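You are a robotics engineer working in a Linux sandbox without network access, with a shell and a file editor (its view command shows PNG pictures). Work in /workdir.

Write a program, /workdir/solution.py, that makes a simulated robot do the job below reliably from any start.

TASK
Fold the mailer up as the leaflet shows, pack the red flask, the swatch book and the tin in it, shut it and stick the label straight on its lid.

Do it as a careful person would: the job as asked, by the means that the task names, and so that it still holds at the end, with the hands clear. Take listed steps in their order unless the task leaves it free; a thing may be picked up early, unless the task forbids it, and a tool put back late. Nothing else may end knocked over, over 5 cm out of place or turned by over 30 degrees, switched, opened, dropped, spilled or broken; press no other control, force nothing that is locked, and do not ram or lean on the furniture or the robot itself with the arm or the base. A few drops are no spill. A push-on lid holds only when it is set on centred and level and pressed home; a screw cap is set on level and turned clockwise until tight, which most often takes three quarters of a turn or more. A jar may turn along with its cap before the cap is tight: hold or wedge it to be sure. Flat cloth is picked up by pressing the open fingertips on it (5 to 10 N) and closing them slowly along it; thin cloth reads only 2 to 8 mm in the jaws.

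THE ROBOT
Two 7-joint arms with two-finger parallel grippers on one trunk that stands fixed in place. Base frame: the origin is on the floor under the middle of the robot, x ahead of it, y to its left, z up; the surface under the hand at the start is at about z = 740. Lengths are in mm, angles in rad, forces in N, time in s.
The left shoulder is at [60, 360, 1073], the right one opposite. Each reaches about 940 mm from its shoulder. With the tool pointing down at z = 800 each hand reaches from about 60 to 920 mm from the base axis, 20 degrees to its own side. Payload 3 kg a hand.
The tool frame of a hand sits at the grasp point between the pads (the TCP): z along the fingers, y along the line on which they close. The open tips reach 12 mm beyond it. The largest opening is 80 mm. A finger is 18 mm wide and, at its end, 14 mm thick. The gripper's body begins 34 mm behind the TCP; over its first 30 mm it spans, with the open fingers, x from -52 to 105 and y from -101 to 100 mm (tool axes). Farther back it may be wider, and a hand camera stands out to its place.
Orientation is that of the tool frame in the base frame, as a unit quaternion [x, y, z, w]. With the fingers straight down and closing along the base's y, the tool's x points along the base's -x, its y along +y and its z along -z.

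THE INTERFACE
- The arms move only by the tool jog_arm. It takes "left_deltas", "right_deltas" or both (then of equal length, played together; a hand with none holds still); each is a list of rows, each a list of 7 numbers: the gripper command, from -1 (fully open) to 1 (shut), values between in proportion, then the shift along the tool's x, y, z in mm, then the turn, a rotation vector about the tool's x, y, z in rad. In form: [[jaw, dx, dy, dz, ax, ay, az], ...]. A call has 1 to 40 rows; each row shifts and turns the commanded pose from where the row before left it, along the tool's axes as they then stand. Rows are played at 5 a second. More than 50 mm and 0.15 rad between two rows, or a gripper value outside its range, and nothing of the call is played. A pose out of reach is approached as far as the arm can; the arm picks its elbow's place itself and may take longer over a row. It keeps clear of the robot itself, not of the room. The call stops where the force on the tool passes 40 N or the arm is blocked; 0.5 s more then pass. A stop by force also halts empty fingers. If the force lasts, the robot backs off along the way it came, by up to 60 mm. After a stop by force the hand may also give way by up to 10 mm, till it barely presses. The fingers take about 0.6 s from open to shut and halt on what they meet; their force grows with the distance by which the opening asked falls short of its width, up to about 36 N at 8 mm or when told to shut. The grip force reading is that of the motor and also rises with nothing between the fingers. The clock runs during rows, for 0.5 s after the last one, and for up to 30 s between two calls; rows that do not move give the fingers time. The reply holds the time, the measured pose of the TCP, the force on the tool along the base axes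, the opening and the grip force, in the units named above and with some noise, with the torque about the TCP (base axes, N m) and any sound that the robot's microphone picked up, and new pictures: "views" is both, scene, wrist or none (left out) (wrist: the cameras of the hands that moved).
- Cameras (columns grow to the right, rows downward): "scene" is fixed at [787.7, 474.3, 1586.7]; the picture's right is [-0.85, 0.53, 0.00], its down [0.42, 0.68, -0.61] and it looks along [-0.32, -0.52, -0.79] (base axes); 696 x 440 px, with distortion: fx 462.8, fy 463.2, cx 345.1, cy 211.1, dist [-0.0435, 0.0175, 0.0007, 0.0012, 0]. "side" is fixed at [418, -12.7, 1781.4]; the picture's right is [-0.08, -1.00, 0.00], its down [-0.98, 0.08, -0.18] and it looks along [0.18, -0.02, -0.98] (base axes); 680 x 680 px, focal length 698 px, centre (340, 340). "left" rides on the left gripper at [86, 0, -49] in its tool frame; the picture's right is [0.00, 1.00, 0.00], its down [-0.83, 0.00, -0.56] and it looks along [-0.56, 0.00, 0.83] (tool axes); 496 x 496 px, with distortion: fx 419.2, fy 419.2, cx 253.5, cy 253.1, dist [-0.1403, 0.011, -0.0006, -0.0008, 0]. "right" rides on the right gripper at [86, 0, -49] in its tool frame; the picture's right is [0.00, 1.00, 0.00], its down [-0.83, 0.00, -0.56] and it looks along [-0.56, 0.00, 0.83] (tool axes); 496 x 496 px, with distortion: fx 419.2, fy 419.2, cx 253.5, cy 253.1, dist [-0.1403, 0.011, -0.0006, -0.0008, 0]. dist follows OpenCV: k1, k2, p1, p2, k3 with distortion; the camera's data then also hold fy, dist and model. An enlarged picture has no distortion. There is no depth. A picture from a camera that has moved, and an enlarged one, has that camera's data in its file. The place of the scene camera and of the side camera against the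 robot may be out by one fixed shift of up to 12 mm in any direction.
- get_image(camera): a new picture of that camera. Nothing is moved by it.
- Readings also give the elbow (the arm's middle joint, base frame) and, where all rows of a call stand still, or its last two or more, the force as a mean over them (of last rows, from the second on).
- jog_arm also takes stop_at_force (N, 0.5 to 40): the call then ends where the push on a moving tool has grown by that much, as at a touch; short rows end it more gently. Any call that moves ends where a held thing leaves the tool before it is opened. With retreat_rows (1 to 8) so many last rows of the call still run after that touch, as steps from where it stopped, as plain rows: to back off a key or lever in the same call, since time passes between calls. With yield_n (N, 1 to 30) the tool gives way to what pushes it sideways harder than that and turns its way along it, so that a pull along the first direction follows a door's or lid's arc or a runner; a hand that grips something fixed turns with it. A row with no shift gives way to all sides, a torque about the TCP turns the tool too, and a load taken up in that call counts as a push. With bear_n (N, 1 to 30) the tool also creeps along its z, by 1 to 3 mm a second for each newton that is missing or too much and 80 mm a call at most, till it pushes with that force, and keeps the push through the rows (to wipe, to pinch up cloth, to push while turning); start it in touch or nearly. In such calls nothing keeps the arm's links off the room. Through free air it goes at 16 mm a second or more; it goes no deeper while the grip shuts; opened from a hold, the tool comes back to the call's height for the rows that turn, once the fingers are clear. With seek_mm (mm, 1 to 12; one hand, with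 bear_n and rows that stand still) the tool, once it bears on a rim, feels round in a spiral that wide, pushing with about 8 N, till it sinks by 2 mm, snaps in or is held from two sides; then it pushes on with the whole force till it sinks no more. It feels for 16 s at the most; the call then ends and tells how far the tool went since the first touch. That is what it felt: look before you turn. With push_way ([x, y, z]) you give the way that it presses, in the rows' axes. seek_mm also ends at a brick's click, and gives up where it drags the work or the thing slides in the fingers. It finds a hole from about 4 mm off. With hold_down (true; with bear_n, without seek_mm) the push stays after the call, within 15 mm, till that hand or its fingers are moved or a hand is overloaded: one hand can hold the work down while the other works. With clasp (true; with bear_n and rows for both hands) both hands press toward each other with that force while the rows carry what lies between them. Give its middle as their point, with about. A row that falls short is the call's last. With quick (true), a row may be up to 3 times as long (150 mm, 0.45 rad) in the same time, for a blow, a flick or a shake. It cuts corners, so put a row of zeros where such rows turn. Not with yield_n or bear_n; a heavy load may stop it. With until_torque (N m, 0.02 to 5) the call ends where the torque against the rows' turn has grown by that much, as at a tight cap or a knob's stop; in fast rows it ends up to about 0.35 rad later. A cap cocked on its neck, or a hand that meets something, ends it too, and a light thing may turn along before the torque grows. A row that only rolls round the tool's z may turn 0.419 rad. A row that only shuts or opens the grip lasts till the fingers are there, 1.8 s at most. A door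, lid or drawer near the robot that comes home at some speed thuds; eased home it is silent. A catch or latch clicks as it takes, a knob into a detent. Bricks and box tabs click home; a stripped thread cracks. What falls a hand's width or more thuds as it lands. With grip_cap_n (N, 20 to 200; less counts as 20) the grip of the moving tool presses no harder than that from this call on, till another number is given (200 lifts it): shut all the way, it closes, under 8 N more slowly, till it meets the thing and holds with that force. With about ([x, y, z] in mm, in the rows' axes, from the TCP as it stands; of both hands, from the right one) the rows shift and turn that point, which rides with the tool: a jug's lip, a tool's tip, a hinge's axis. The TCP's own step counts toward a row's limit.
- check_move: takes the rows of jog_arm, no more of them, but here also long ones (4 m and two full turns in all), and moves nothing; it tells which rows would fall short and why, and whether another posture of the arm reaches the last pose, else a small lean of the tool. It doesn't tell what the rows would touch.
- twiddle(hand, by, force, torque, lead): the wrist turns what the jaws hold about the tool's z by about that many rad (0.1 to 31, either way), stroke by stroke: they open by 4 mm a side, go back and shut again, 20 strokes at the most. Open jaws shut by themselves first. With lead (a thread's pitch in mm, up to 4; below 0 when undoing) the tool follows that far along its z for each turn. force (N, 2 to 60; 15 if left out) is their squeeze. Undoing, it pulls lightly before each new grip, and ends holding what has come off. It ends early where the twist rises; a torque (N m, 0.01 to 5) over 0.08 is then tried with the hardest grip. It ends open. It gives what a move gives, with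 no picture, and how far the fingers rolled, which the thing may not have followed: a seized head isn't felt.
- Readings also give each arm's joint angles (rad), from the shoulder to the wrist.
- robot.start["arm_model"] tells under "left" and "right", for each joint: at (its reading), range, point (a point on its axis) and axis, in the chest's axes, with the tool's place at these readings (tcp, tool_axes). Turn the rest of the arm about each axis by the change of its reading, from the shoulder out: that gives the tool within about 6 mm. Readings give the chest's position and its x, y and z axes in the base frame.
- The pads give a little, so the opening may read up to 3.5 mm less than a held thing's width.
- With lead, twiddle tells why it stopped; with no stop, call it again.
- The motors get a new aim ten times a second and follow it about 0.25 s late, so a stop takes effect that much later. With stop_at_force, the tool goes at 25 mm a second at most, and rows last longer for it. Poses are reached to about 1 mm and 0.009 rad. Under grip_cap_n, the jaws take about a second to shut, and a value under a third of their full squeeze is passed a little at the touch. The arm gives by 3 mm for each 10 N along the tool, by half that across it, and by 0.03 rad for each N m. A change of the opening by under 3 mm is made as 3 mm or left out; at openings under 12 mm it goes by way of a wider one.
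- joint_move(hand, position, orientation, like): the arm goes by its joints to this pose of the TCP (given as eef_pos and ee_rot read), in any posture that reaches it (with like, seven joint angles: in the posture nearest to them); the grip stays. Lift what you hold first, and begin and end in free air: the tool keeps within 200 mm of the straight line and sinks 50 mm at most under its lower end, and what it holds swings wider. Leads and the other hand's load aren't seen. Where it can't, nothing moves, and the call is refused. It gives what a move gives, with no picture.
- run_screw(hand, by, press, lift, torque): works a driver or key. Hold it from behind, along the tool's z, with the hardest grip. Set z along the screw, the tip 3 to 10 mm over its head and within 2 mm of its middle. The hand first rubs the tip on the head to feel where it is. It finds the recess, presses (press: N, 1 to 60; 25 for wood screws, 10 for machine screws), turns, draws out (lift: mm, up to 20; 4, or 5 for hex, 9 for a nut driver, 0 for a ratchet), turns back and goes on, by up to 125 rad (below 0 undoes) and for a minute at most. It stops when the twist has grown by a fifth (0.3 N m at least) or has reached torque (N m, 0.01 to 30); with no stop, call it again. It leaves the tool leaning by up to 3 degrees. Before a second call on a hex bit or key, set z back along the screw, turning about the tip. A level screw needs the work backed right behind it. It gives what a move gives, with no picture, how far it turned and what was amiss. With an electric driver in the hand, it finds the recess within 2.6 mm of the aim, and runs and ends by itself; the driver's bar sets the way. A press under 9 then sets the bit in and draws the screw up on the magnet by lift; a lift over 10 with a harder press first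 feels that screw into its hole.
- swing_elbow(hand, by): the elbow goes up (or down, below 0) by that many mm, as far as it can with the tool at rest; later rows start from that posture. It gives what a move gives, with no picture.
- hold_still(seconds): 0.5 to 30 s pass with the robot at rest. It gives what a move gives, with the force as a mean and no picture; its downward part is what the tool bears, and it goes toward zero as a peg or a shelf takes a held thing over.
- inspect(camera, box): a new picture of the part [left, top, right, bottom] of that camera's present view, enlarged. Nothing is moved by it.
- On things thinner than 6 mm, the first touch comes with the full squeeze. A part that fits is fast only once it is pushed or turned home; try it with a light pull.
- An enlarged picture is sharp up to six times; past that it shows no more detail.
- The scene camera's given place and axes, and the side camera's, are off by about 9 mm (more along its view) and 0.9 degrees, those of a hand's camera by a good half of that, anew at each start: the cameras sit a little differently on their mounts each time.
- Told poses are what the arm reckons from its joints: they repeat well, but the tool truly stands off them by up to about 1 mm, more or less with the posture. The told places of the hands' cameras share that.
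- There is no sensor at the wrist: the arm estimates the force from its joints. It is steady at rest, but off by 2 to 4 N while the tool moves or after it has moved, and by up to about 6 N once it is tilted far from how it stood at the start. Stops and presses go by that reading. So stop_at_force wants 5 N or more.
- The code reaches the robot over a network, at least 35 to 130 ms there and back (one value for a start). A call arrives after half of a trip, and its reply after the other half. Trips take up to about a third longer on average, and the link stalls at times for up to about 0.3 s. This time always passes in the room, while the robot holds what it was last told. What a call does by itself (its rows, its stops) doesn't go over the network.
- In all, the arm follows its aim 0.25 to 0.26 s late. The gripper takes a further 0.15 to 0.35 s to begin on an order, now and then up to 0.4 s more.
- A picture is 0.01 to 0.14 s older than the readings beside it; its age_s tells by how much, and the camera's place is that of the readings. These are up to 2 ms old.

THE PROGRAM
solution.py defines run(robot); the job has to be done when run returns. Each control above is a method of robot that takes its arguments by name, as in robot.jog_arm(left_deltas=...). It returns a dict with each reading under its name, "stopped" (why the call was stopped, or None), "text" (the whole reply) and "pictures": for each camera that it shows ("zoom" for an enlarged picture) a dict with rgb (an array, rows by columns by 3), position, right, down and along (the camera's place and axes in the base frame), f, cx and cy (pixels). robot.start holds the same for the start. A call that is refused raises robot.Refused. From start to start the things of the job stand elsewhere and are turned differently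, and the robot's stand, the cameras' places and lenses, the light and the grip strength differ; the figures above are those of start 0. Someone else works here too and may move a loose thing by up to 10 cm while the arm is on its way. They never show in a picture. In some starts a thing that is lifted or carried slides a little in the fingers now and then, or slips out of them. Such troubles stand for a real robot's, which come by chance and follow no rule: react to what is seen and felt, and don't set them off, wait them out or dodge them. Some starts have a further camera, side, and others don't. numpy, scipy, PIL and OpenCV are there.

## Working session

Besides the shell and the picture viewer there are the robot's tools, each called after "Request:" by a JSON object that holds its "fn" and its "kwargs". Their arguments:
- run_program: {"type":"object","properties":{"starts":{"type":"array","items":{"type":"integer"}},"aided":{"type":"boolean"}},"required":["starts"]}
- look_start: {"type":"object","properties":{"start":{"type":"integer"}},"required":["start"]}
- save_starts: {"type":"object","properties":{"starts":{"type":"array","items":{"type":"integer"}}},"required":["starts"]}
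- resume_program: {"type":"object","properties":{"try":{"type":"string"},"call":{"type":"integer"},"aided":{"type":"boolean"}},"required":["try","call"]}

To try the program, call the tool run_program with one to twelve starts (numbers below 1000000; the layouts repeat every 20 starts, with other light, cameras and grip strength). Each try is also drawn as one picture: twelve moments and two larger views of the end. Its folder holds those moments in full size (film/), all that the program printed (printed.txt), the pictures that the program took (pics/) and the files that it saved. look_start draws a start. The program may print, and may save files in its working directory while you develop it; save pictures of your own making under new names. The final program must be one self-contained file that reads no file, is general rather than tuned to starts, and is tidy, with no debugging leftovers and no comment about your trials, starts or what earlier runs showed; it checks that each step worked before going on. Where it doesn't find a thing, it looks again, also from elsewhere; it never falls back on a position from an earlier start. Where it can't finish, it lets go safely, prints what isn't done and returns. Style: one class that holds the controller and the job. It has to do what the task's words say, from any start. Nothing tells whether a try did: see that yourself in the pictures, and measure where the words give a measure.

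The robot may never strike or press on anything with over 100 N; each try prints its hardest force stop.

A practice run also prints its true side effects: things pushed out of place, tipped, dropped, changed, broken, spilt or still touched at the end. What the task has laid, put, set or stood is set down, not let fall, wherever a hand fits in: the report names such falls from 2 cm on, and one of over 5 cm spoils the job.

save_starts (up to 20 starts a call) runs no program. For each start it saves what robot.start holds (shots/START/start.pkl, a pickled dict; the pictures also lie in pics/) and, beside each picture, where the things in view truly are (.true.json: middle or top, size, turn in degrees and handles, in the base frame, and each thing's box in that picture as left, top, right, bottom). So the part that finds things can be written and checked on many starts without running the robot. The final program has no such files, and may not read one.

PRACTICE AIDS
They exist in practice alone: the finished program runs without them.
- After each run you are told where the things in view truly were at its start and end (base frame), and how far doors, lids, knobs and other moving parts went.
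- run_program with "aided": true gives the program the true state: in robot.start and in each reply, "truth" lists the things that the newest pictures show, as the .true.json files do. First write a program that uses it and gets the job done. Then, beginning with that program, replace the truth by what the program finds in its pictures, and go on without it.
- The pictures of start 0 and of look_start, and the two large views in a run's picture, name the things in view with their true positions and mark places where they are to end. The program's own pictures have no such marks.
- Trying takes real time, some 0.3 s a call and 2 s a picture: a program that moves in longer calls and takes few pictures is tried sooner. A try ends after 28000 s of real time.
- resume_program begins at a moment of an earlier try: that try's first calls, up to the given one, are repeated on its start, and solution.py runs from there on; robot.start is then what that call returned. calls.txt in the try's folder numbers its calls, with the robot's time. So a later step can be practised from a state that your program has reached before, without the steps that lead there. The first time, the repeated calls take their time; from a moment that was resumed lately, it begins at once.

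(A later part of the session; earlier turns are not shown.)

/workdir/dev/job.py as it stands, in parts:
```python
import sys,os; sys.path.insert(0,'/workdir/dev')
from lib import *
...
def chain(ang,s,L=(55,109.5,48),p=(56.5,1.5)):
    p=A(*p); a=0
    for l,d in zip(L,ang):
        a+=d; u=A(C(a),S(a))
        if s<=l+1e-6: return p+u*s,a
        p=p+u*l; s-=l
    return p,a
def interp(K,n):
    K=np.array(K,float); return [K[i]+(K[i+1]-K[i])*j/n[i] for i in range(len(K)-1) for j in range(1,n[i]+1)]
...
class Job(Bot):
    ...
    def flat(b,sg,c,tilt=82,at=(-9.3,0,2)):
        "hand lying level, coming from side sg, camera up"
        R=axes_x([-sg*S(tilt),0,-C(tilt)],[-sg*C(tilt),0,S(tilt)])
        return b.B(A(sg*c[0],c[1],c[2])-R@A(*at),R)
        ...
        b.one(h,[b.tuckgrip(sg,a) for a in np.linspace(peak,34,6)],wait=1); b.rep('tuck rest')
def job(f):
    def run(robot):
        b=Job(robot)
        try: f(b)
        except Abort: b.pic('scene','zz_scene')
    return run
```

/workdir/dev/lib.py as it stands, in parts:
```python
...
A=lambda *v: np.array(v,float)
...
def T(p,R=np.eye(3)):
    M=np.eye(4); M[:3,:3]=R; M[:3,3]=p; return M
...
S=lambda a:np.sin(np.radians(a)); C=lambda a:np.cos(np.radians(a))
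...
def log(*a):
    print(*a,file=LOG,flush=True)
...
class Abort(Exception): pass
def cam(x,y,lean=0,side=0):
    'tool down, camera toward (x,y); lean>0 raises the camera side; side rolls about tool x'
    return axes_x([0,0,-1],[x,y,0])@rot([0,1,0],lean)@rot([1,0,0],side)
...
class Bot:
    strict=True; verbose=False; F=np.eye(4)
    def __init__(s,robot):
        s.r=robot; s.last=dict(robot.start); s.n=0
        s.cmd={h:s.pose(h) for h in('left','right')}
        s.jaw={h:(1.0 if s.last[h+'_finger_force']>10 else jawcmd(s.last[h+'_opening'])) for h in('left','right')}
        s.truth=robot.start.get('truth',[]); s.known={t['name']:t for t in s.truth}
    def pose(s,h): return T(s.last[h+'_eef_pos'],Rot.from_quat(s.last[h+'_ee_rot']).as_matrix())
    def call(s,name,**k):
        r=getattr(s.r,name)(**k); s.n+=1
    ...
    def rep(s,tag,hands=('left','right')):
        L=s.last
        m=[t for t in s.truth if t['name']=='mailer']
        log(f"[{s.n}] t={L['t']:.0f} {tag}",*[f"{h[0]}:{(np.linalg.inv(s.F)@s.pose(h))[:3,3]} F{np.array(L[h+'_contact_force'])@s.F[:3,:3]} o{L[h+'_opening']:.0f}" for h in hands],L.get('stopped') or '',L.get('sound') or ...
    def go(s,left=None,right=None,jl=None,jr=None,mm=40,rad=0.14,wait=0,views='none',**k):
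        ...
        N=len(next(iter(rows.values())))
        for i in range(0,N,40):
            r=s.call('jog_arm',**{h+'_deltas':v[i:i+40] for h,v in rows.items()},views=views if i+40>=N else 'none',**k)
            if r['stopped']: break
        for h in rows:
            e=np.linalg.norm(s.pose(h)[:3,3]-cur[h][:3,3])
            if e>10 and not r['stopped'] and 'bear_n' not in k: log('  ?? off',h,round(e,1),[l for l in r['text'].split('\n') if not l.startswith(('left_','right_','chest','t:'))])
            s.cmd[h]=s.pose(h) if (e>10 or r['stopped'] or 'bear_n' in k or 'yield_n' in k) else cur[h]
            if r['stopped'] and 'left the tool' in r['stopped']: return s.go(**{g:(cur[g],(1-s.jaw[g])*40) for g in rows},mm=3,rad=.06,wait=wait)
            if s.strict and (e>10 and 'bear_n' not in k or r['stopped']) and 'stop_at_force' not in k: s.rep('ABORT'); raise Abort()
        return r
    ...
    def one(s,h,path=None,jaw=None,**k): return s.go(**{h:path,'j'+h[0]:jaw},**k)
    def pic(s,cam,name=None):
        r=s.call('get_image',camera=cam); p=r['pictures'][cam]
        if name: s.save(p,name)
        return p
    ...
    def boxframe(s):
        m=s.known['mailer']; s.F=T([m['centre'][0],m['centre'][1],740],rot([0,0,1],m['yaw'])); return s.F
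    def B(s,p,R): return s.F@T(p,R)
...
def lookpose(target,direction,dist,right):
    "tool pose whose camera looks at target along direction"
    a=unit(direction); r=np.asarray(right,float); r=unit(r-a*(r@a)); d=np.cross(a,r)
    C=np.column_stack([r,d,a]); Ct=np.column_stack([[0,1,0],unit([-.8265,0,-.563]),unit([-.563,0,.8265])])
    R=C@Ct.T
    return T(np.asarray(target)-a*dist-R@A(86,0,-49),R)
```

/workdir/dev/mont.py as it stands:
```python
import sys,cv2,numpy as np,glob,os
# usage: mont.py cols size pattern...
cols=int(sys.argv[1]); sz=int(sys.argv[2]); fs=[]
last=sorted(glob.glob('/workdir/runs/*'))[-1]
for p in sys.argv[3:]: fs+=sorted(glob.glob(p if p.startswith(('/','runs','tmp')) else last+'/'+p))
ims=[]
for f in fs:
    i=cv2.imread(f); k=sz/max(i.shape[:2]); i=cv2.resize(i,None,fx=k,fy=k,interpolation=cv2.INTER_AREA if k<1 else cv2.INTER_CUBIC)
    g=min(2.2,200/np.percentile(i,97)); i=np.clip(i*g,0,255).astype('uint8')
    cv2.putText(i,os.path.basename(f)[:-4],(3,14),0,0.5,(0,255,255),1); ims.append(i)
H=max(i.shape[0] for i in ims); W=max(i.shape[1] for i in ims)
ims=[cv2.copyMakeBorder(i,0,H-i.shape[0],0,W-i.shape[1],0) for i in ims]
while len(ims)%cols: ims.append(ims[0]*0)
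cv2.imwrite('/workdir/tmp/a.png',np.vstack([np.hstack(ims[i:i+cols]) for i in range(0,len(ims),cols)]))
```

View /workdir/tmp/a.png

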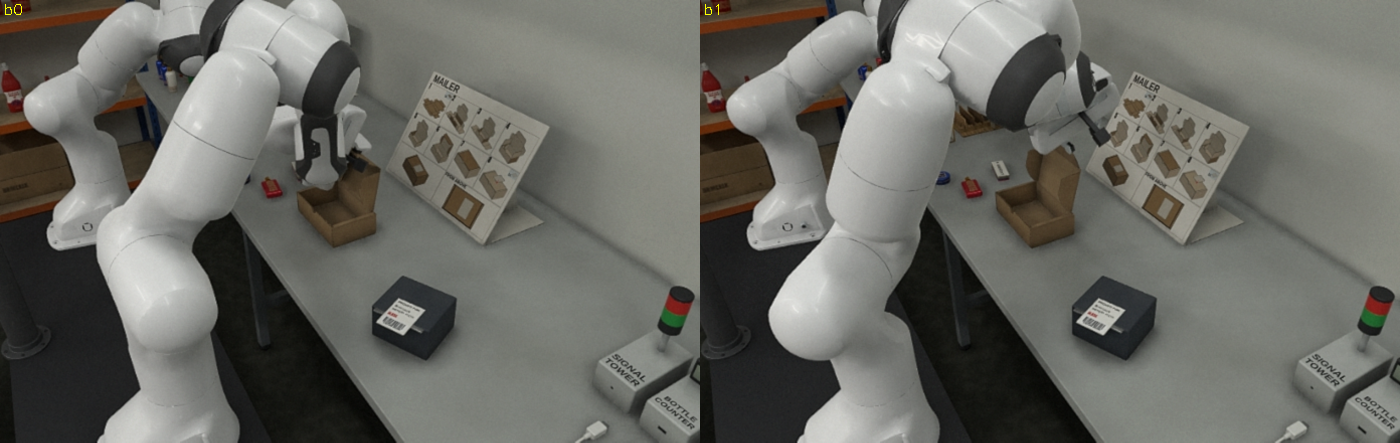

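```bash
cd /workdir
python3 - <<'E'
import json
t=json.load(open('/workdir/shots/18/pics/000_scene.true.json'))
t=t if isinstance(t,list) else t.get('things',t)
for x in t:
    if not x['name'].startswith('mailer ') or 'inside' in x['name']: print(x)
s=open('/workdir/dev/job.py').read()
s=s.replace("def job(f):","""    def pick(b,name,over,off):
        m=b.known[name]; h='left'; a=m['yaw']+90; u=A(C(a),S(a),0)
        if u[0]>0: u=-u
        if name=='tin': u=A(-1,0,0)
        p=A(*m['centre'][:2],740+m['size'][2]-over+12)+off*u; P=T(p,cam(*u[:2]))
        b.one(h,[T((0,0,100))@P,T((0,0,30))@P],jaw=min(80,m['size'][0]+26)); b.one(h,P,mm=10,wait=1); b.one(h,jaw=0,wait=5); b.rep('got '+name,[h])
        b.one(h,T((0,0,20))@P,mm=10); b.one(h,T((0,0,80))@P)
        return b.last[h+'_opening']
    def pack(b):
        h='left'; P=lambda x,z,y=-12:b.B((x,y,z),cam(0,-1))
        for name,x,over,off,z in (('red flask',-31,12,12,26.5),('swatch book',37,11,12,26.5),('tin',3,11,0,34)):
            w=b.pick(name,over,off)
            b.one(h,[P(x-120,100,-30),P(x,100),P(x,50)]); b.one(h,P(x,z),mm=6,wait=1); b.rep('down',[h])
            b.one(h,jaw=w+6,wait=4)
            if x==37:
                b.one(h,[(P(x-(v-w-6)/2,z),v) for v in np.linspace(w+6,64,8)],wait=3); b.rep('pushed',[h]); b.one(h,P(x-13,50),mm=10)
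                b.one(h,[P(-1,50,-8)],jaw=0,wait=3); b.one(h,P(-1,z,-8),mm=6); b.one(h,[(P(-1+v/8,z,-8),v) for v in np.linspace(0,32,8)],wait=3); b.rep('spread',[h]); x=3
            b.one(h,[P(x,50),P(x,110),P(x-120,130,-30)]); b.pic('scene','p%d'%x)
            log([(n,(np.linalg.inv(b.F)@A(*b.known[n]['centre'],1))[:3],b.known[n]['yaw']) for n in('red flask','swatch book','tin')])
def job(f):""")
open('/workdir/dev/job.py','w').write(s)
E
cat > solution.py <<'E'
import sys,os; sys.path.insert(0,'/workdir/dev')
from job import *
@job
def run(b):
    b.boxframe(); B=b.B
    b.go(left=[B((-240,0,260),cam(0,-1))],right=[B((330,0,270),cam(0,-1))])
    b.pic('scene'); b.boxframe(); b.rep('free')
    b.pack(); b.go(left=lookpose(b.F[:3,3]+A(0,0,20),(0.3,0,-1),260,(0,-1,0))); b.pic('left','p9'); b.rep('end')
    log([(n,(np.linalg.inv(b.F)@A(*b.known[n]['centre'],1))[:3],b.known[n]['yaw']) for n in('red flask','swatch book','tin')])
E
```

```text
{'name': 'mailer', 'centre': [542.0, 18.0, 742.0], 'size': [186.0, 113.0, 3.0], 'yaw': -149.0, 'tilt': 0, 'foot_top_z': [740.0, 743.0], 'box': [303, 207, 382, 259]}
{'name': 'red flask', 'centre': [513.0, 276.0, 749.0], 'size': [44.0, 92.0, 18.0], 'yaw': 25.0, 'tilt': 0, 'foot_top_z': [740.0, 758.0], 'box': [274, 177, 306, 195]}
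{'name': 'mailer inside', 'top': [544.0, 15.0, 743.0], 'size': [142.0, 86.0], 'yaw': -149.0}
{'name': 'swatch book', 'centre': [590.0, 340.0, 748.0], 'size': [32.0, 88.0, 16.0], 'yaw': 2.0, 'tilt': 0, 'foot_top_z': [740.0, 756.0], 'box': [292, 158, 316, 179]}
{'name': 'tin', 'centre': [415.0, 385.0, 749.0], 'size': [48.0, 48.0, 18.0], 'yaw': -53.0, 'tilt': 0, 'foot_top_z': [740.0, 758.0], 'box': [231, 170, 249, 184]}
{'name': 'label', 'centre': [451.0, -357.0, 815.0], 'size': [56.0, 76.0, 0.0], 'yaw': -65.0, 'tilt': 0, 'foot_top_z': [815.0, 816.0], 'box': [374, 297, 423, 333]}
{'name': 'label feeder', 'centre': [491.0, -338.0, 777.0], 'size': [120.0, 118.0, 75.0], 'yaw': -65.0, 'tilt': 0, 'foot_top_z': [740.0, 815.0], 'box': [370, 274, 454, 359]}
```

Request:
{"fn": "resume_program", "kwargs": {"try": "070_start18", "call": 189, "aided": true}}

```text
start 18: the program ran to its end; ended at 479 s after 9 calls; force stops 1, the hardest at 44 N; side effects: proof flask is still touched; picture: runs/071_start18/film.png
truly, at the start (base frame, mm): mailer middle [542.0, 18.0, 742.0], turned -149.0 degrees; red flask middle [513.0, 276.0, 749.0], turned 25.0 degrees; mailer inside top [544.0, 15.0, 743.0], turned -149.0 degrees; swatch book middle [590.0, 340.0, 748.0], turned 2.0 degrees; tin middle [415.0, 385.0, 749.0], turned -53.0 degrees; label middle [451.0, -357.0, 815.0], turned -65.0 degrees; mailer tuck flap middle [667.0, -192.0, 741.0], turned to 0.0 degrees (shut 90.0, open 0.0); mailer lid middle [627.0, -125.0, 742.0], turned to 0.0 degrees (shut 90.0, open 0.0); mailer left lid wing middle [715.0, -74.0, 742.0], turned to 0.0 degrees (shut 90.0, open 0.0); mailer right lid wing middle [540.0, -178.0, 742.0], turned to -0.0 degrees (shut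 90.0, open 0.0); mailer back wall middle [585.0, -54.0, 742.0], turned to -0.1 degrees (shut 90.0, open 0.0); mailer left front ear middle [598.0, 148.0, 742.0], turned to -0.0 degrees (shut 90.0, open 0.0); label feeder middle [491.0, -338.0, 777.0], turned -65.0 degrees; mailer left back ear middle [683.0, 6.0, 742.0], turned to -0.0 degrees (shut 90.0, open 0.0); mailer right back ear middle [486.0, -112.0, 742.0], turned to -0.0 degrees (shut 90.0, open 0.0); mailer leaflet middle [882.0, 18.0, 873.0], turned -90.0 degrees
truly, at the end (base frame, mm): mailer middle [545.0, 22.0, 741.0], turned -98.0 degrees; red flask middle [539.0, 103.0, 806.0], turned -90.0 degrees; mailer inside top [549.0, 22.0, 743.0], turned -98.0 degrees; swatch book middle [574.0, 342.0, 748.0], turned -13.0 degrees; tin middle [415.0, 385.0, 749.0], turned -53.0 degrees; label middle [451.0, -357.0, 815.0], turned -65.0 degrees; mailer left wall top middle [558.0, 112.0, 796.0], turned to 94.1 degrees (shut 90.0, open 0.0); mailer left inner wall middle [557.0, 108.0, 769.0], turned to 85.1 degrees (shut 90.0, open 0.0); mailer left outer wall middle [558.0, 115.0, 769.0], turned to 89.5 degrees (shut 90.0, open 0.0); mailer left lid wing middle [606.0, 96.0, 856.0], turned to 91.4 degrees (shut 90.0, open 0.0); mailer front wall middle [489.0, 30.0, 769.0], turned to 90.0 degrees (shut 90.0, open 0.0); mailer back wall middle [601.0, 14.0, 769.0], turned to 90.0 degrees (shut 90.0, open 0.0); mailer lid middle [614.0, 13.0, 850.0], turned to -13.5 degrees (shut 90.0, open 0.0); mailer tuck flap middle [618.0, 12.0, 926.0], turned to 34.4 degrees (shut 90.0, open 0.0); mailer right wall top middle [533.0, -67.0, 797.0], turned to 80.8 degrees (shut 90.0, open 0.0); mailer right inner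 wall middle [533.0, -63.0, 771.0], turned to 98.4 degrees (shut 90.0, open 0.0)
truly, parts that move: mailer tuck flap turns from 90 (shut) to 0 (open) degrees: 0 at the start, -0.6 to 69.2 on the way, 34.4 at the end; mailer lid turns from 90 (shut) to 0 (open) degrees: 0 at the start, -13.5 to 0 on the way, -13.5 at the end; mailer left lid wing turns from 90 (shut) to 0 (open) degrees: 0 at the start, 0 to 160.4 on the way, 91.4 at the end; mailer right lid wing turns from 90 (shut) to 0 (open) degrees: -0 at the start, -0 to 92.4 on the way, 92.3 at the end; mailer back wall turns from 90 (shut) to 0 (open) degrees: -0.1 at the start, -0.1 to 90.1 on the way, 90 at the end; mailer left front ear turns from 90 (shut) to 0 (open) degrees: -0 at the start, -0 to -0 on the way, -0 at the end; mailer left back ear turns from 90 (shut) to 0 (open) degrees: -0 at the start, -0 to -0 on the way, -0 at the end; mailer right back ear turns from 90 (shut) to 0 (open) degrees: -0 at the start, -0 to 89.5 on the way, 89.5 at the end
```

```bash
cd /workdir; dev/L 200
```

```text
/workdir/runs/071_start18
[2] t=466 free l:[-240.7   -0.2  260.1] F[ 0.3 -0.3 -0.8] o40 r:[329.9   0.5 270.6] F[ 1.  -1.1  1.1] o50   | liw=97 llw=92 low=90 lwt=82 l=-13 rlw=92 row=90 rwt=81 tf=34 ([539.0, 71.0, 741.0], -90.0,
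[5] t=473 got red flask l:[-215.8  -75.1   18.2] F[ 0.4 -0.5  0.8] o43   | bw=90 fw=90 liw=97 llw=92 low=90 lwt=82 l=-13 rlw=92 tf=34 ([539.0, 71.0, 741.0], -90.0, 0)
  !! call 8 stopped in row 16 (left hand): the force on the tool passed its limit at 44 N (the readings are from after the stop); the commanded pose is now the measured one
[8] t=479 ABORT l:[-31.   -9.9  74.6] F[ 1.  -1.8  5.6] o43 r:[329.6   0.8 270.7] F[-0.2 -2.  -1. ] o50   | bw=90 fw=90 liw=85 llw=91 low=90 lwt=94 l=-14 riw=98 rwt=81 tf=34 ([545.0, 22.0, 741.0], -98
```

```bash
cd /workdir; sed -i 's/\[P(x-120,100,-30),P(x,100),P(x,50)\]/[P(-200,100,-50),P(x,100,-50),P(x,100),P(x,50)]/; s/\[P(x,50),P(x,110),P(x-120,130,-30)\]/[P(x,50),P(x,100),P(x,110,-50),P(-200,130,-50)]/' dev/job.py
```

```text
(no output)
```

Request:
{"fn": "resume_program", "kwargs": {"try": "070_start18", "call": 189, "aided": true}}

```text
start 18: the program ran to its end; ended at 554 s after 42 calls; force stops 0; side effects: proof swatches was dropped, not set down; swatch book was let fall 7 cm into its place; picture: runs/072_start18/film.png
truly, at the start (base frame, mm): mailer middle [542.0, 18.0, 742.0], turned -149.0 degrees; red flask middle [513.0, 276.0, 749.0], turned 25.0 degrees; mailer inside top [544.0, 15.0, 743.0], turned -149.0 degrees; swatch book middle [590.0, 340.0, 748.0], turned 2.0 degrees; tin middle [415.0, 385.0, 749.0], turned -53.0 degrees; label middle [451.0, -357.0, 815.0], turned -65.0 degrees; mailer tuck flap middle [667.0, -192.0, 741.0], turned to 0.0 degrees (shut 90.0, open 0.0); mailer lid middle [627.0, -125.0, 742.0], turned to 0.0 degrees (shut 90.0, open 0.0); mailer left lid wing middle [715.0, -74.0, 742.0], turned to 0.0 degrees (shut 90.0, open 0.0); mailer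 right lid wing middle [540.0, -178.0, 742.0], turned to -0.0 degrees (shut 90.0, open 0.0); mailer back wall middle [585.0, -54.0, 742.0], turned to -0.1 degrees (shut 90.0, open 0.0); mailer left front ear middle [598.0, 148.0, 742.0], turned to -0.0 degrees (shut 90.0, open 0.0); label feeder middle [491.0, -338.0, 777.0], turned -65.0 degrees; mailer left back ear middle [683.0, 6.0, 742.0], turned to -0.0 degrees (shut 90.0, open 0.0); mailer right back ear middle [486.0, -112.0, 742.0], turned to -0.0 degrees (shut 90.0, open 0.0); mailer leaflet middle [882.0, 18.0, 873.0], turned -90.0 degrees
truly, at the end (base frame, mm): mailer middle [546.0, 59.0, 741.0], turned -95.0 degrees; red flask middle [544.0, 122.0, 752.0], turned -95.0 degrees; mailer inside top [550.0, 59.0, 743.0], turned -95.0 degrees; swatch book middle [510.0, 228.0, 748.0], turned 143.0 degrees; tin middle [529.0, 70.0, 752.0], turned -54.0 degrees; label middle [451.0, -357.0, 815.0], turned -65.0 degrees; mailer front wall middle [489.0, 64.0, 769.0], turned to 89.9 degrees (shut 90.0, open 0.0); mailer left wall top middle [553.0, 149.0, 797.0], turned to 89.1 degrees (shut 90.0, open 0.0); mailer tuck flap middle [617.0, 53.0, 926.0], turned to 34.4 degrees (shut 90.0, open 0.0); mailer left lid wing middle [602.0, 137.0, 856.0], turned to 91.6 degrees (shut 90.0, open 0.0); mailer right wall top middle [538.0, -30.0, 797.0], turned to 80.8 degrees (shut 90.0, open 0.0); mailer left front ear middle [522.0, 152.0, 768.0], turned to 89.5 degrees (shut 90.0, open 0.0); mailer lid middle [614.0, 54.0, 850.0], turned to -12.9 degrees (shut 90.0, open 0.0); mailer right lid wing middle [588.0, -26.0, 856.0], turned to 92.1 degrees (shut 90.0, open 0.0); mailer right front ear middle [506.0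, -28.0, 768.0], turned to 89.5 degrees (shut 90.0, open 0.0); mailer left inner wall middle [553.0, 146.0, 770.0], turned to 90.2 degrees (shut 90.0, open 0.0)
truly, parts that move: mailer tuck flap turns from 90 (shut) to 0 (open) degrees: 0 at the start, 0 to 34.4 on the way, 34.4 at the end; mailer lid turns from 90 (shut) to 0 (open) degrees: 0 at the start, -13.2 to 0 on the way, -12.9 at the end; mailer left lid wing turns from 90 (shut) to 0 (open) degrees: 0 at the start, 0 to 91.8 on the way, 91.6 at the end; mailer right lid wing turns from 90 (shut) to 0 (open) degrees: -0 at the start, -0 to 92.3 on the way, 92.1 at the end; mailer back wall turns from 90 (shut) to 0 (open) degrees: -0.1 at the start, -0.1 to 90.1 on the way, 90.1 at the end; mailer left front ear turns from 90 (shut) to 0 (open) degrees: -0 at the start, -0 to 89.5 on the way, 89.5 at the end; mailer left back ear turns from 90 (shut) to 0 (open) degrees: -0 at the start, -0 to 89.5 on the way, 89.5 at the end; mailer right back ear turns from 90 (shut) to 0 (open) degrees: -0 at the start, -0 to -0 on the way, -0 at the end
```

```bash
cd /workdir; dev/L 200
```

```text
/workdir/runs/072_start18
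[2] t=466 free l:[-241.2   -0.5  260.2] F[ 0.1  0.2 -1.4] o40 r:[329.5   0.1 270.9] F[-0.1 -1.5  0.9] o50   | lbe=90 lfe=90 liw=97 llw=92 low=90 lwt=82 l=-13 rlw=92 tf=34 ([539.0, 71.0, 741.0], -90.0,
[5] t=473 got red flask l:[-216.2  -74.8   17.7] F[ 0.4 -0.1  0.1] o43   | bw=90 fw=90 lbe=90 lfe=90 liw=97 llw=92 low=90 lwt=82 l=-13 ([539.0, 71.0, 741.0], -90.0, 0)
[9] t=481 down l:[-32.5 -13.   26. ] F[-0.4 -1.2  1.4] o44   | bw=90 fw=90 lbe=90 lfe=90 liw=97 llw=92 low=90 lwt=82 l=-13 riw=98 ([539.0, 71.0, 741.0], -90.0, 0)
[('red flask', array([-33.,  -4.,  12.]), -90.0), ('swatch book', array([-271.,   35.,    8.]), -13.0), ('tin', array([-314., -124.,    9.]), -53.0)]
[15] t=492 got swatch book l:[-260.3   32.5   16.9] F[ 0.3 -1.8 -1. ] o31   | bw=90 fw=90 lbe=90 lfe=90 liw=97 llw=92 low=90 lwt=82 l=-13 ([539.0, 71.0, 741.0], -90.0, 0)
  !! call 18 stopped in row 8 (left hand): the held thing left the tool; the commanded pose is now the measured one
[22] t=517 down l:[ 35.2 -11.2  24.7] F[-0.7 -0.2  3.4] o0   | bw=90 fw=90 lbe=90 lfe=90 liw=89 low=90 lwt=90 riw=98 row=90 rwt=81 ([545.0, 48.0, 741.0], -94.0, 0)
[24] t=521 pushed l:[ 23.1 -11.7  24.5] F[ 1.6 -0.4  2.5] o64   | bw=90 fw=90 lbe=90 lfe=90 liw=90 low=90 lwt=90 riw=98 row=90 rwt=81 ([545.0, 53.0, 741.0], -94.0, 0)
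[28] t=529 spread l:[ 1.4 -7.2 23.2] F[-1.8 -1.5  2.1] o32   | bw=90 fw=90 lbe=90 lfe=90 liw=90 low=90 lwt=90 riw=98 row=90 rwt=81 ([546.0, 59.0, 741.0], -95.0, 0)
[('red flask', array([-52.,   5.,  12.]), -95.0), ('swatch book', array([-157.,  -29.,    8.]), 143.0), ('tin', array([-314., -124.,    9.]), -53.0)]
[33] t=537 got tin l:[-314.5 -125.5   14.8] F[-0.2 -0.5  0.6] o47   | lbe=90 lfe=90 liw=90 llw=92 low=90 lwt=90 rlw=92 rwt=81 ([546.0, 59.0, 741.0], -95.0, 0)
[37] t=544 down l:[  1.7 -11.5  33. ] F[ 0.9 -2.1  9. ] o47   | bw=90 fw=90 lbe=90 lfe=90 liw=90 low=90 lwt=90 riw=98 row=90 rwt=81 ([546.0, 59.0, 741.0], -95.0, 0)
[('red flask', array([-51.,   5.,  12.]), -95.0), ('swatch book', array([-157.,  -29.,    8.]), 143.0), ('tin', array([  1., -10.,  12.]), -54.0)]
[42] t=554 end l:[ -0.1 -91.4 166.8] F[ 0.1 -1.3 -1.5] o53 r:[329.9   1.  270.6] F[-0.4 -0.3  0.3] o50   | fw=90 lfe=90 liw=90 llw=92 lwt=89 l=-13 rfe=90 rlw=92 rwt=81 tf=34 ([546.0, 59.0, 741.0], -95
[('red flask', array([-51.,   5.,  12.]), -95.0), ('swatch book', array([-157.,  -29.,    8.]), 143.0), ('tin', array([  1., -10.,  12.]), -54.0)]
```

```bash
cd /workdir; python3 - <<'E'
s=open('/workdir/dev/lib.py').read()
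s=s.replace("if r['stopped'] and 'left the tool' in r['stopped']: return","if r['stopped'] and 'left the tool' in r['stopped'] and s.carry: raise Abort()\n            if r['stopped'] and 'left the tool' in r['stopped']: return").replace("strict=True;","strict=True; carry=False;")
open('/workdir/dev/lib.py','w').write(s)
s=open('/workdir/dev/job.py').read()
s=s.replace("""            w=b.pick(name,over,off)
            b.one(h,[P(-200,100,-50),P(x,100,-50),P(x,100),P(x,50)]); b.one(h,P(x,z),mm=6,wait=1); b.rep('down',[h])
""","""            for i in range(3):
                try:
                    b.carry=True; w=b.pick(name,over,off)
                    b.one(h,[P(-200,100,-50),P(x,100,-50),P(x,100),P(x,50)]); b.one(h,P(x,z),mm=6,wait=1); b.rep('down',[h]); break
                except Abort: b.carry=False; b.one(h,T((0,0,120))@b.pose(h),jaw=60); b.pic('scene'); b.pic('left','lost')
            b.carry=False
""")
open('/workdir/dev/job.py','w').write(s)
E
```

```text
(no output)
```

Request:
{"fn": "resume_program", "kwargs": {"try": "070_start18", "call": 189, "aided": true}}

```text
start 18: the program ran to its end; ended at 556 s after 57 calls; force stops 0; side effects: none; picture: runs/073_start18/film.png
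truly, at the start (base frame, mm): mailer middle [542.0, 18.0, 742.0], turned -149.0 degrees; red flask middle [513.0, 276.0, 749.0], turned 25.0 degrees; mailer inside top [544.0, 15.0, 743.0], turned -149.0 degrees; swatch book middle [590.0, 340.0, 748.0], turned 2.0 degrees; tin middle [415.0, 385.0, 749.0], turned -53.0 degrees; label middle [451.0, -357.0, 815.0], turned -65.0 degrees; mailer tuck flap middle [667.0, -192.0, 741.0], turned to 0.0 degrees (shut 90.0, open 0.0); mailer lid middle [627.0, -125.0, 742.0], turned to 0.0 degrees (shut 90.0, open 0.0); mailer left lid wing middle [715.0, -74.0, 742.0], turned to 0.0 degrees (shut 90.0, open 0.0); mailer right lid wing middle [540.0, -178.0, 742.0], turned to -0.0 degrees (shut 90.0, open 0.0); mailer back wall middle [585.0, -54.0, 742.0], turned to -0.1 degrees (shut 90.0, open 0.0); mailer left front ear middle [598.0, 148.0, 742.0], turned to -0.0 degrees (shut 90.0, open 0.0); label feeder middle [491.0, -338.0, 777.0], turned -65.0 degrees; mailer left back ear middle [683.0, 6.0, 742.0], turned to -0.0 degrees (shut 90.0, open 0.0); mailer right back ear middle [486.0, -112.0, 742.0], turned to -0.0 degrees (shut 90.0, open 0.0); mailer leaflet middle [882.0, 18.0, 873.0], turned -90.0 degrees
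truly, at the end (base frame, mm): mailer middle [539.0, 72.0, 741.0], turned -90.0 degrees; red flask middle [535.0, 123.0, 752.0], turned -89.0 degrees; mailer inside top [543.0, 72.0, 743.0], turned -90.0 degrees; swatch book middle [539.0, 21.0, 751.0], turned -90.0 degrees; tin middle [528.0, 68.0, 752.0], turned -53.0 degrees; label middle [451.0, -357.0, 815.0], turned -65.0 degrees; mailer front wall middle [483.0, 72.0, 769.0], turned to 89.8 degrees (shut 90.0, open 0.0); mailer tuck flap middle [612.0, 72.0, 926.0], turned to 34.4 degrees (shut 90.0, open 0.0); mailer right wall top middle [539.0, -19.0, 797.0], turned to 80.9 degrees (shut 90.0, open 0.0); mailer lid middle [608.0, 72.0, 850.0], turned to -13.2 degrees (shut 90.0, open 0.0); mailer right lid wing middle [589.0, -10.0, 856.0], turned to 92.3 degrees (shut 90.0, open 0.0); mailer left wall top middle [539.0, 162.0, 797.0], turned to 81.8 degrees (shut 90.0, open 0.0); mailer left lid wing middle [589.0, 153.0, 856.0], turned to 91.7 degrees (shut 90.0, open 0.0); mailer right front ear middle [508.0, -19.0, 768.0], turned to 89.5 degrees (shut 90.0, open 0.0); mailer left front ear middle [507.0, 162.0, 768.0], turned to 89.5 degrees (shut 90.0, open 0.0); mailer right inner wall middle [539.0, -15.0, 771.0], turned to 98.3 degrees (shut 90.0, open 0.0)
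truly, parts that move: mailer tuck flap turns from 90 (shut) to 0 (open) degrees: 0 at the start, 0 to 34.4 on the way, 34.4 at the end; mailer lid turns from 90 (shut) to 0 (open) degrees: 0 at the start, -13.2 to 0 on the way, -13.2 at the end; mailer left lid wing turns from 90 (shut) to 0 (open) degrees: 0 at the start, 0 to 91.8 on the way, 91.7 at the end; mailer right lid wing turns from 90 (shut) to 0 (open) degrees: -0 at the start, -0 to 92.3 on the way, 92.3 at the end; mailer back wall turns from 90 (shut) to 0 (open) degrees: -0.1 at the start, -0.1 to 90.1 on the way, 90.1 at the end; mailer left front ear turns from 90 (shut) to 0 (open) degrees: -0 at the start, -0 to 89.5 on the way, 89.5 at the end; mailer left back ear turns from 90 (shut) to 0 (open) degrees: -0 at the start, -0 to 89.5 on the way, 89.5 at the end; mailer right back ear turns from 90 (shut) to 0 (open) degrees: -0 at the start, -0 to -0 on the way, -0 at the end
```

```bash
cd /workdir; dev/L 160; python3 dev/mont.py 2 600 'runs/073_start18/lost.png' 'runs/073_start18/p9.png'
```

```text
/workdir/runs/073_start18
[2] t=466 free l:[-241.2   -0.5  260.2] F[ 0.1  0.2 -1.4] o40 r:[329.5   0.1 270.9] F[-0.1 -1.5  0.9] o50   | lbe=90 lfe=90 liw=97 llw=92 low=90 lwt=82 l=-13 rl
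[5] t=473 got red flask l:[-216.2  -74.8   17.7] F[ 0.4 -0.1  0.1] o43   | bw=90 fw=90 lbe=90 lfe=90 liw=97 llw=92 low=90 lwt=82 l=-13 ([539.0, 71.0, 741.0], -9
[9] t=481 down l:[-32.5 -13.   26. ] F[-0.4 -1.2  1.4] o44   | bw=90 fw=90 lbe=90 lfe=90 liw=97 llw=92 low=90 lwt=82 l=-13 riw=98 ([539.0, 71.0, 741.0], -90.0, 
[('red flask', array([-33.,  -4.,  12.]), -90.0), ('swatch book', array([-271.,   35.,    8.]), -13.0), ('tin', array([-314., -124.,    9.]), -53.0)]
[15] t=492 got swatch book l:[-260.5   33.    16.9] F[ 0.5 -1.7 -0.6] o31   | bw=90 fw=90 lbe=90 lfe=90 liw=97 llw=92 low=90 lwt=82 l=-13 ([539.0, 71.0, 741.0],
  !! call 18 stopped in row 5 (left hand): the held thing left the tool; the commanded pose is now the measured one
[24] t=502 got swatch book l:[-241.7   11.9   17.2] F[-0.4 -1.3  1. ] o31   | bw=90 fw=90 lbe=90 lfe=90 liw=97 llw=92 low=90 lwt=82 l=-13 ([539.0, 71.0, 741.0],
  !! call 27 stopped in row 9 (left hand): the held thing left the tool; the commanded pose is now the measured one
[33] t=513 got swatch book l:[-203.8  -46.2   16.8] F[-0.3 -0.8  0. ] o31   | bw=90 fw=90 lbe=90 lfe=90 liw=97 llw=92 low=90 lwt=82 l=-13 ([539.0, 71.0, 741.0],
[37] t=519 down l:[ 37.3 -12.4  26.8] F[ 1.1  0.3 -0.3] o31   | bw=90 fw=90 lfe=90 liw=97 low=90 l=-13 riw=98 rlw=92 row=90 rwt=81 ([539.0, 71.0, 741.0], -90.0,
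[39] t=524 pushed l:[ 24.3 -11.8  26.9] F[ 1.6 -0.  -0.4] o64   | bw=90 fw=90 lfe=90 liw=97 low=90 lwt=82 l=-13 riw=98 row=90 rwt=81 ([539.0, 71.0, 741.0], -90.
[43] t=532 spread l:[ 3.5 -7.9 26.7] F[-0.2 -0.5 -0.6] o32   | bw=90 fw=90 lbe=90 lfe=90 liw=97 low=90 lwt=82 riw=98 row=90 rwt=81 ([539.0, 72.0, 741.0], -90.0,
[('red flask', array([-52.,  -4.,  12.]), -90.0), ('swatch book', array([50.,  0., 11.]), -90.0), ('tin', array([-314., -124.,    9.]), -53.0)]
[48] t=540 got tin l:[-313.6 -124.6   18. ] F[ 1.  -0.2  0.9] o47   | lbe=90 lfe=90 liw=97 llw=92 low=90 lwt=82 rlw=92 rwt=81 ([539.0, 72.0, 741.0], -90.0, 0)
[52] t=546 down l:[  3.6 -11.8  34. ] F[ 0.1  0.2 -0.2] o47   | bw=90 fw=90 lbe=90 lfe=90 liw=97 low=90 lwt=82 riw=98 row=90 rwt=81 ([539.0, 72.0, 741.0], -90.0
[('red flask', array([-52.,  -4.,  12.]), -89.0), ('swatch book', array([50.,  0., 11.]), -90.0), ('tin', array([  3., -11.,  12.]), -53.0)]
[57] t=556 end l:[  0.9 -91.6 170.6] F[-1.3 -2.3 -2.2] o53 r:[329.8   0.9 270.5] F[ 0.5 -0.9  0.7] o50   | fw=90 lfe=90 llw=92 lwt=82 l=-13 rfe=90 riw=98 rlw=92
[('red flask', array([-52.,  -4.,  12.]), -89.0), ('swatch book', array([50.,  0., 11.]), -90.0), ('tin', array([  3., -11.,  12.]), -53.0)]
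```

View /workdir/tmp/a.png

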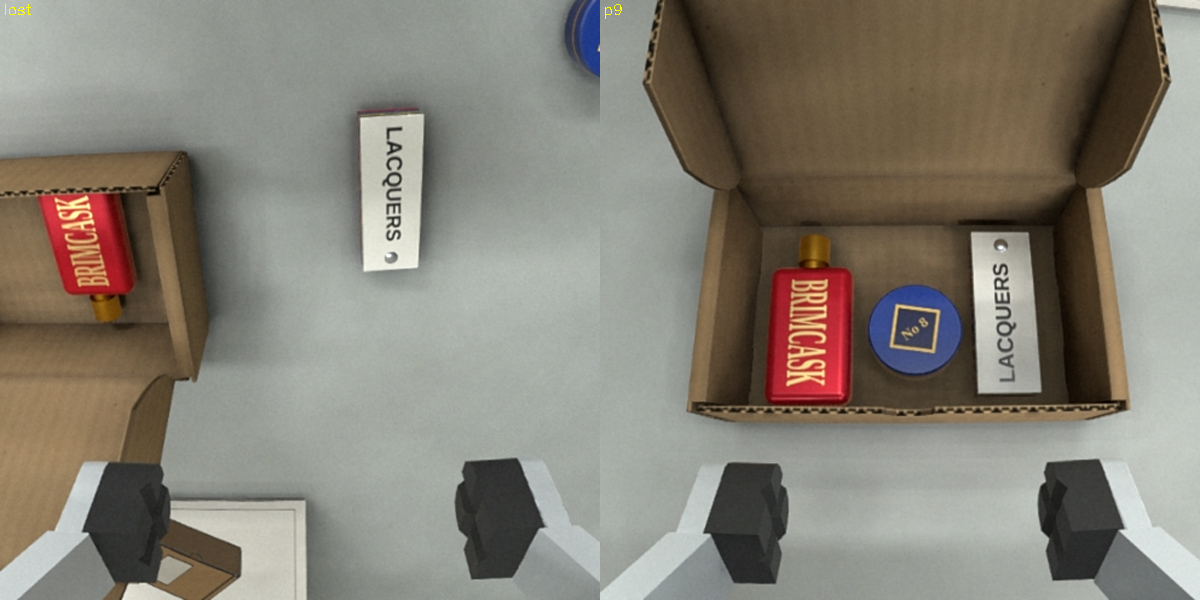

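```bash
cd /workdir
python3 - <<'E'
s=open('/workdir/dev/job.py').read()
s=s.replace("def job(f):","""    def shut(b):
        H=lambda x,z:b.flat(-1,(x,0,z),at=(-9,0,12))
        def F(l,th,r=28,gap=0):
            p,a=chain((90,l,th),164.5+r); m=A(S(a),-C(a)); c=p+(1.5+gap+7*abs(m[0])+1.5*m[0]**2)*m
            return b.B((0,c[0],c[1]+12),cam(0,-1))
        def Lid(l,gap=0):
            p,a=chain((90,l),55+92,(55,109.5)); m=A(S(a),-C(a)); c=p+(1.5+gap+7*abs(m[0]))*m
            return b.B((0,c[0],c[1]+12),cam(0,-1))
        b.go(left=[b.B((-200,-60,170),cam(0,-1)),b.flat(-1,(200,-20,140),40),H(130,90),H(91,68)],jl=60); b.go(left=H(91,56),mm=1.5,wait=2); b.rep('held')
        b.go(right=[T((0,0,70))@F(-13,34,gap=25),F(-13,34,gap=15)],jr=0)
        K=[(-13,34),(10,50),(35,78),(55,100),(60,107),(71,106)]
        for k0,k1,n in zip(K,K[1:],(7,8,7,3,6)):
            b.go(right=[F(*k) for k in interp([k0,k1],[n])],mm=12,wait=1); b.rep(str(k1),['right'])
        b.pic('scene','s0')
        b.go(right=[F(71,106,gap=8),T((0,0,45))@F(71,106,gap=10),Lid(68,15)],mm=8,wait=2); b.rep('let')
        b.go(right=[Lid(l) for l in np.linspace(68,91,12)],mm=8,wait=2); b.rep('home')
        b.call('hold_still',seconds=5); b.go(right=Lid(91,60),wait=5); b.rep('off')
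        b.go(left=[H(91,70),H(150,100)]); b.call('hold_still',seconds=20); b.pic('scene','s1'); b.rep('end')
def job(f):""")
open('/workdir/dev/job.py','w').write(s)
E
cat > solution.py <<'E'
import sys,os; sys.path.insert(0,'/workdir/dev')
from job import *
@job
def run(b):
    b.boxframe(); b.shut()
E
```

```text
(no output)
```

Request:
{"fn": "resume_program", "kwargs": {"try": "073_start18", "call": 246, "aided": true}}

```text
start 18: the program ran to its end; ended at 623 s after 16 calls; force stops 4, the hardest at 58 N; side effects: proof swatches was dropped, not set down; picture: runs/074_start18/film.png
truly, at the start (base frame, mm): mailer middle [542.0, 18.0, 742.0], turned -149.0 degrees; red flask middle [513.0, 276.0, 749.0], turned 25.0 degrees; mailer inside top [544.0, 15.0, 743.0], turned -149.0 degrees; swatch book middle [590.0, 340.0, 748.0], turned 2.0 degrees; tin middle [415.0, 385.0, 749.0], turned -53.0 degrees; label middle [451.0, -357.0, 815.0], turned -65.0 degrees; mailer tuck flap middle [667.0, -192.0, 741.0], turned to 0.0 degrees (shut 90.0, open 0.0); mailer lid middle [627.0, -125.0, 742.0], turned to 0.0 degrees (shut 90.0, open 0.0); mailer left lid wing middle [715.0, -74.0, 742.0], turned to 0.0 degrees (shut 90.0, open 0.0); mailer right lid wing middle [540.0, -178.0, 742.0], turned to -0.0 degrees (shut 90.0, open 0.0); mailer back wall middle [585.0, -54.0, 742.0], turned to -0.1 degrees (shut 90.0, open 0.0); mailer left front ear middle [598.0, 148.0, 742.0], turned to -0.0 degrees (shut 90.0, open 0.0); label feeder middle [491.0, -338.0, 777.0], turned -65.0 degrees; mailer left back ear middle [683.0, 6.0, 742.0], turned to -0.0 degrees (shut 90.0, open 0.0); mailer right back ear middle [486.0, -112.0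, 742.0], turned to -0.0 degrees (shut 90.0, open 0.0); mailer leaflet middle [882.0, 18.0, 873.0], turned -90.0 degrees
truly, at the end (base frame, mm): mailer middle [611.0, 62.0, 741.0], turned -85.0 degrees; red flask middle [600.0, 103.0, 752.0], turned -86.0 degrees; mailer inside top [615.0, 63.0, 743.0], turned -85.0 degrees; swatch book middle [191.0, -49.0, 54.0], turned -50.0 degrees; label middle [451.0, -357.0, 815.0], turned -65.0 degrees; mailer tuck flap middle [562.0, 58.0, 874.0], turned to 36.3 degrees (shut 90.0, open 0.0); mailer left lid wing middle [605.0, 144.0, 820.0], turned to 91.5 degrees (shut 90.0, open 0.0); mailer front wall middle [555.0, 58.0, 769.0], turned to 89.9 degrees (shut 90.0, open 0.0); mailer left wall top middle [604.0, 152.0, 797.0], turned to 82.1 degrees (shut 90.0, open 0.0); mailer left front ear middle [572.0, 150.0, 768.0], turned to 89.5 degrees (shut 90.0, open 0.0); mailer lid middle [626.0, 64.0, 834.0], turned to 46.1 degrees (shut 90.0, open 0.0); mailer left outer wall middle [603.0, 156.0, 769.0], turned to 89.5 degrees (shut 90.0, open 0.0); mailer left inner wall middle [604.0, 148.0, 770.0], turned to 97.1 degrees (shut 90.0, open 0.0); mailer right lid wing middle [618.0, -19.0, 820.0], turned to 92.0 degrees (shut 90.0, open 0.0); mailer right wall top middle [618.0, -28.0, 796.0], turned to 93.5 degrees (shut 90.0, open 0.0); mailer right inner wall middle [618.0, -24.0, 769.0], turned to 85.7 degrees (shut 90.0, open 0.0)
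truly, parts that move: mailer tuck flap turns from 90 (shut) to 0 (open) degrees: 0 at the start, 0 to 49.3 on the way, 36.3 at the end; mailer lid turns from 90 (shut) to 0 (open) degrees: 0 at the start, -13.7 to 80.1 on the way, 46.1 at the end; mailer left lid wing turns from 90 (shut) to 0 (open) degrees: 0 at the start, 0 to 91.8 on the way, 91.5 at the end; mailer right lid wing turns from 90 (shut) to 0 (open) degrees: -0 at the start, -0 to 92.4 on the way, 92 at the end; mailer back wall turns from 90 (shut) to 0 (open) degrees: -0.1 at the start, -0.1 to 90.9 on the way, 90.9 at the end; mailer left front ear turns from 90 (shut) to 0 (open) degrees: -0 at the start, -0 to 89.5 on the way, 89.5 at the end; mailer left back ear turns from 90 (shut) to 0 (open) degrees: -0 at the start, -0 to 89.5 on the way, 89.5 at the end; mailer right back ear turns from 90 (shut) to 0 (open) degrees: -0 at the start, -0 to -0 on the way, -0 at the end
```

```bash
cd /workdir; dev/L 260
```

```text
/workdir/runs/074_start18
[2] t=573 held l:[-103.    -0.3   68.9] F[2.3 2.2 2. ] o60 r:[317.8 -22.8 270.6] F[ 1.6 -1.8 -0.3] o50   | bw=90 fw=90 lbe=90 lfe=90 liw=97 llw=92 low=90 lwt=82 l=-14 tf=34 ([546.0, 60.0, 741.0], -87.0, 0)
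[4] t=578 (10, 50) r:[  0.1  15.7 195.7] F[-0.  -0.3  1.5] o0   | bw=91 lbe=90 lfe=90 liw=97 llw=92 low=90 lwt=82 l=9 rlw=92 tf=43 ([538.0, 57.0, 741.0], -88.0, 0)
[5] t=580 (35, 78) r:[ -0.6 -34.5 153.3] F[-0.5 -2.1  6.2] o0   | fw=90 lbe=90 lfe=90 liw=97 llw=92 low=90 lwt=82 l=39 rlw=92 tf=49 ([548.0, 57.0, 741.0], -88.0, 0)
[6] t=583 (55, 100) r:[  0.1 -53.7 110.8] F[ 0.3 -3.4  1.9] o0   | fw=90 lbe=90 lfe=90 liw=97 llw=92 low=90 lwt=82 l=65 rlw=92 tf=41 ([558.0, 57.0, 741.0], -87.0, 0)
[7] t=584 (60, 107) r:[  0.4 -54.8  99.4] F[ 0.1 -3.3  0.4] o0   | fw=90 lbe=90 lfe=90 liw=97 llw=92 low=90 lwt=82 l=70 rlw=92 tf=41 ([562.0, 57.0, 741.0], -87.0, 0)
[8] t=586 (71, 106) r:[  0.1 -58.5  77.2] F[ 0.  -1.3  0.9] o0   | fw=90 lbe=90 lfe=90 liw=97 llw=92 low=90 lwt=82 l=80 rlw=92 tf=40 ([564.0, 58.0, 741.0], -87.0, 0)
[10] t=590 let l:[-103.1   -0.7   67.9] F[ 3.4  2.5 -2.6] o60 r:[  0.3 -21.9 120.9] F[ 0.4 -0.7  0.6] o0   | fw=90 lbe=90 lfe=90 liw=97 llw=92 low=90 lwt=82 l=58 rlw=92 tf=40 ([609.0, 62.0, 741.0], -85.0, 0)
[11] t=593 home l:[-103.2   -0.7   67.9] F[ 3.6  2.2 -2.8] o60 r:[ -0.3 -35.5  68.3] F[-0.3 -1.7  2.6] o0   | fw=90 lbe=90 lfe=90 liw=97 llw=92 low=90 lwt=82 l=78 rlw=92 tf=41 ([611.0, 63.0, 741.0], -85.0, 0)
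[13] t=601 off l:[-103.    -0.7   67.9] F[ 3.7  1.9 -2.8] o60 r:[  0.3 -36.9 128.3] F[ 1.  -1.4  1.9] o0   | fw=90 lbe=90 lfe=90 liw=97 llw=92 low=90 lwt=82 l=46 rlw=92 tf=36 ([611.0, 62.0, 741.0], -85.0, 0)
[16] t=623 end l:[-161.7   -0.8  112.2] F[ 5.5  1.9 -2.2] o60 r:[ -0.  -36.8 128.3] F[ 0.2 -1.6  0.7] o0   | fw=90 lbe=90 lfe=90 liw=97 llw=92 low=90 lwt=82 l=46 rlw=92 tf=36 ([611.0, 62.0, 741.0], -85.0, 0)
```

```bash
cd /workdir; cat > solution.py <<'E'
import sys,os; sys.path.insert(0,'/workdir/dev')
from job import *
@job
def run(b):
    b.boxframe(); B=b.B
    b.go(left=[B((-240,0,260),cam(0,-1))],right=[B((230,0,270),cam(0,-1))])
    b.pic('scene'); b.boxframe(); b.rep('free'); b.shut()
E
```

```text
(no output)
```

Request:
{"fn": "resume_program", "kwargs": {"try": "070_start18", "call": 189, "aided": true}}

```text
start 18: the program ran to its end; ended at 524 s after 18 calls; force stops 0; side effects: proof box flap is still touched; picture: runs/075_start18/film.png
truly, at the start (base frame, mm): mailer middle [542.0, 18.0, 742.0], turned -149.0 degrees; red flask middle [513.0, 276.0, 749.0], turned 25.0 degrees; mailer inside top [544.0, 15.0, 743.0], turned -149.0 degrees; swatch book middle [590.0, 340.0, 748.0], turned 2.0 degrees; tin middle [415.0, 385.0, 749.0], turned -53.0 degrees; label middle [451.0, -357.0, 815.0], turned -65.0 degrees; mailer tuck flap middle [667.0, -192.0, 741.0], turned to 0.0 degrees (shut 90.0, open 0.0); mailer lid middle [627.0, -125.0, 742.0], turned to 0.0 degrees (shut 90.0, open 0.0); mailer left lid wing middle [715.0, -74.0, 742.0], turned to 0.0 degrees (shut 90.0, open 0.0); mailer right lid wing middle [540.0, -178.0, 742.0], turned to -0.0 degrees (shut 90.0, open 0.0); mailer back wall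 middle [585.0, -54.0, 742.0], turned to -0.1 degrees (shut 90.0, open 0.0); mailer left front ear middle [598.0, 148.0, 742.0], turned to -0.0 degrees (shut 90.0, open 0.0); label feeder middle [491.0, -338.0, 777.0], turned -65.0 degrees; mailer left back ear middle [683.0, 6.0, 742.0], turned to -0.0 degrees (shut 90.0, open 0.0); mailer right back ear middle [486.0, -112.0, 742.0], turned to -0.0 degrees (shut 90.0, open 0.0); mailer leaflet middle [882.0, 18.0, 873.0], turned -90.0 degrees
truly, at the end (base frame, mm): mailer middle [577.0, 67.0, 741.0], turned -77.0 degrees; red flask middle [466.0, 297.0, 749.0], turned -10.0 degrees; mailer inside top [581.0, 68.0, 743.0], turned -77.0 degrees; swatch book middle [574.0, 342.0, 748.0], turned -13.0 degrees; tin middle [415.0, 385.0, 749.0], turned -53.0 degrees; label middle [451.0, -357.0, 815.0], turned -65.0 degrees; mailer tuck flap middle [518.0, 53.0, 854.0], turned to 36.6 degrees (shut 90.0, open 0.0); mailer lid middle [586.0, 69.0, 826.0], turned to 56.1 degrees (shut 90.0, open 0.0); mailer left wall top middle [556.0, 155.0, 797.0], turned to 82.4 degrees (shut 90.0, open 0.0); mailer left lid wing middle [556.0, 146.0, 810.0], turned to 91.6 degrees (shut 90.0, open 0.0); mailer front wall middle [522.0, 54.0, 769.0], turned to 90.0 degrees (shut 90.0, open 0.0); mailer left outer wall middle [556.0, 158.0, 769.0], turned to 89.5 degrees (shut 90.0, open 0.0); mailer left inner wall middle [557.0, 151.0, 770.0], turned to 96.8 degrees (shut 90.0, open 0.0); mailer left front ear middle [526.0, 147.0, 768.0], turned to 89.5 degrees (shut 90.0, open 0.0); mailer left back ear middle [587.0, 162.0, 767.0], turned to 89.5 degrees (shut 90.0, open 0.0); mailer right lid wing middle [594.0, -13.0, 810.0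], turned to 92.2 degrees (shut 90.0, open 0.0)
truly, parts that move: mailer tuck flap turns from 90 (shut) to 0 (open) degrees: 0 at the start, 0 to 55 on the way, 36.6 at the end; mailer lid turns from 90 (shut) to 0 (open) degrees: 0 at the start, -13.2 to 86.6 on the way, 56.1 at the end; mailer left lid wing turns from 90 (shut) to 0 (open) degrees: 0 at the start, 0 to 91.8 on the way, 91.6 at the end; mailer right lid wing turns from 90 (shut) to 0 (open) degrees: -0 at the start, -0 to 92.3 on the way, 92.2 at the end; mailer back wall turns from 90 (shut) to 0 (open) degrees: -0.1 at the start, -0.1 to 90.1 on the way, 90.1 at the end; mailer left front ear turns from 90 (shut) to 0 (open) degrees: -0 at the start, -0 to 90 on the way, 89.5 at the end; mailer left back ear turns from 90 (shut) to 0 (open) degrees: -0 at the start, -0 to 90 on the way, 89.5 at the end; mailer right back ear turns from 90 (shut) to 0 (open) degrees: -0 at the start, -0 to -0 on the way, -0 at the end
```

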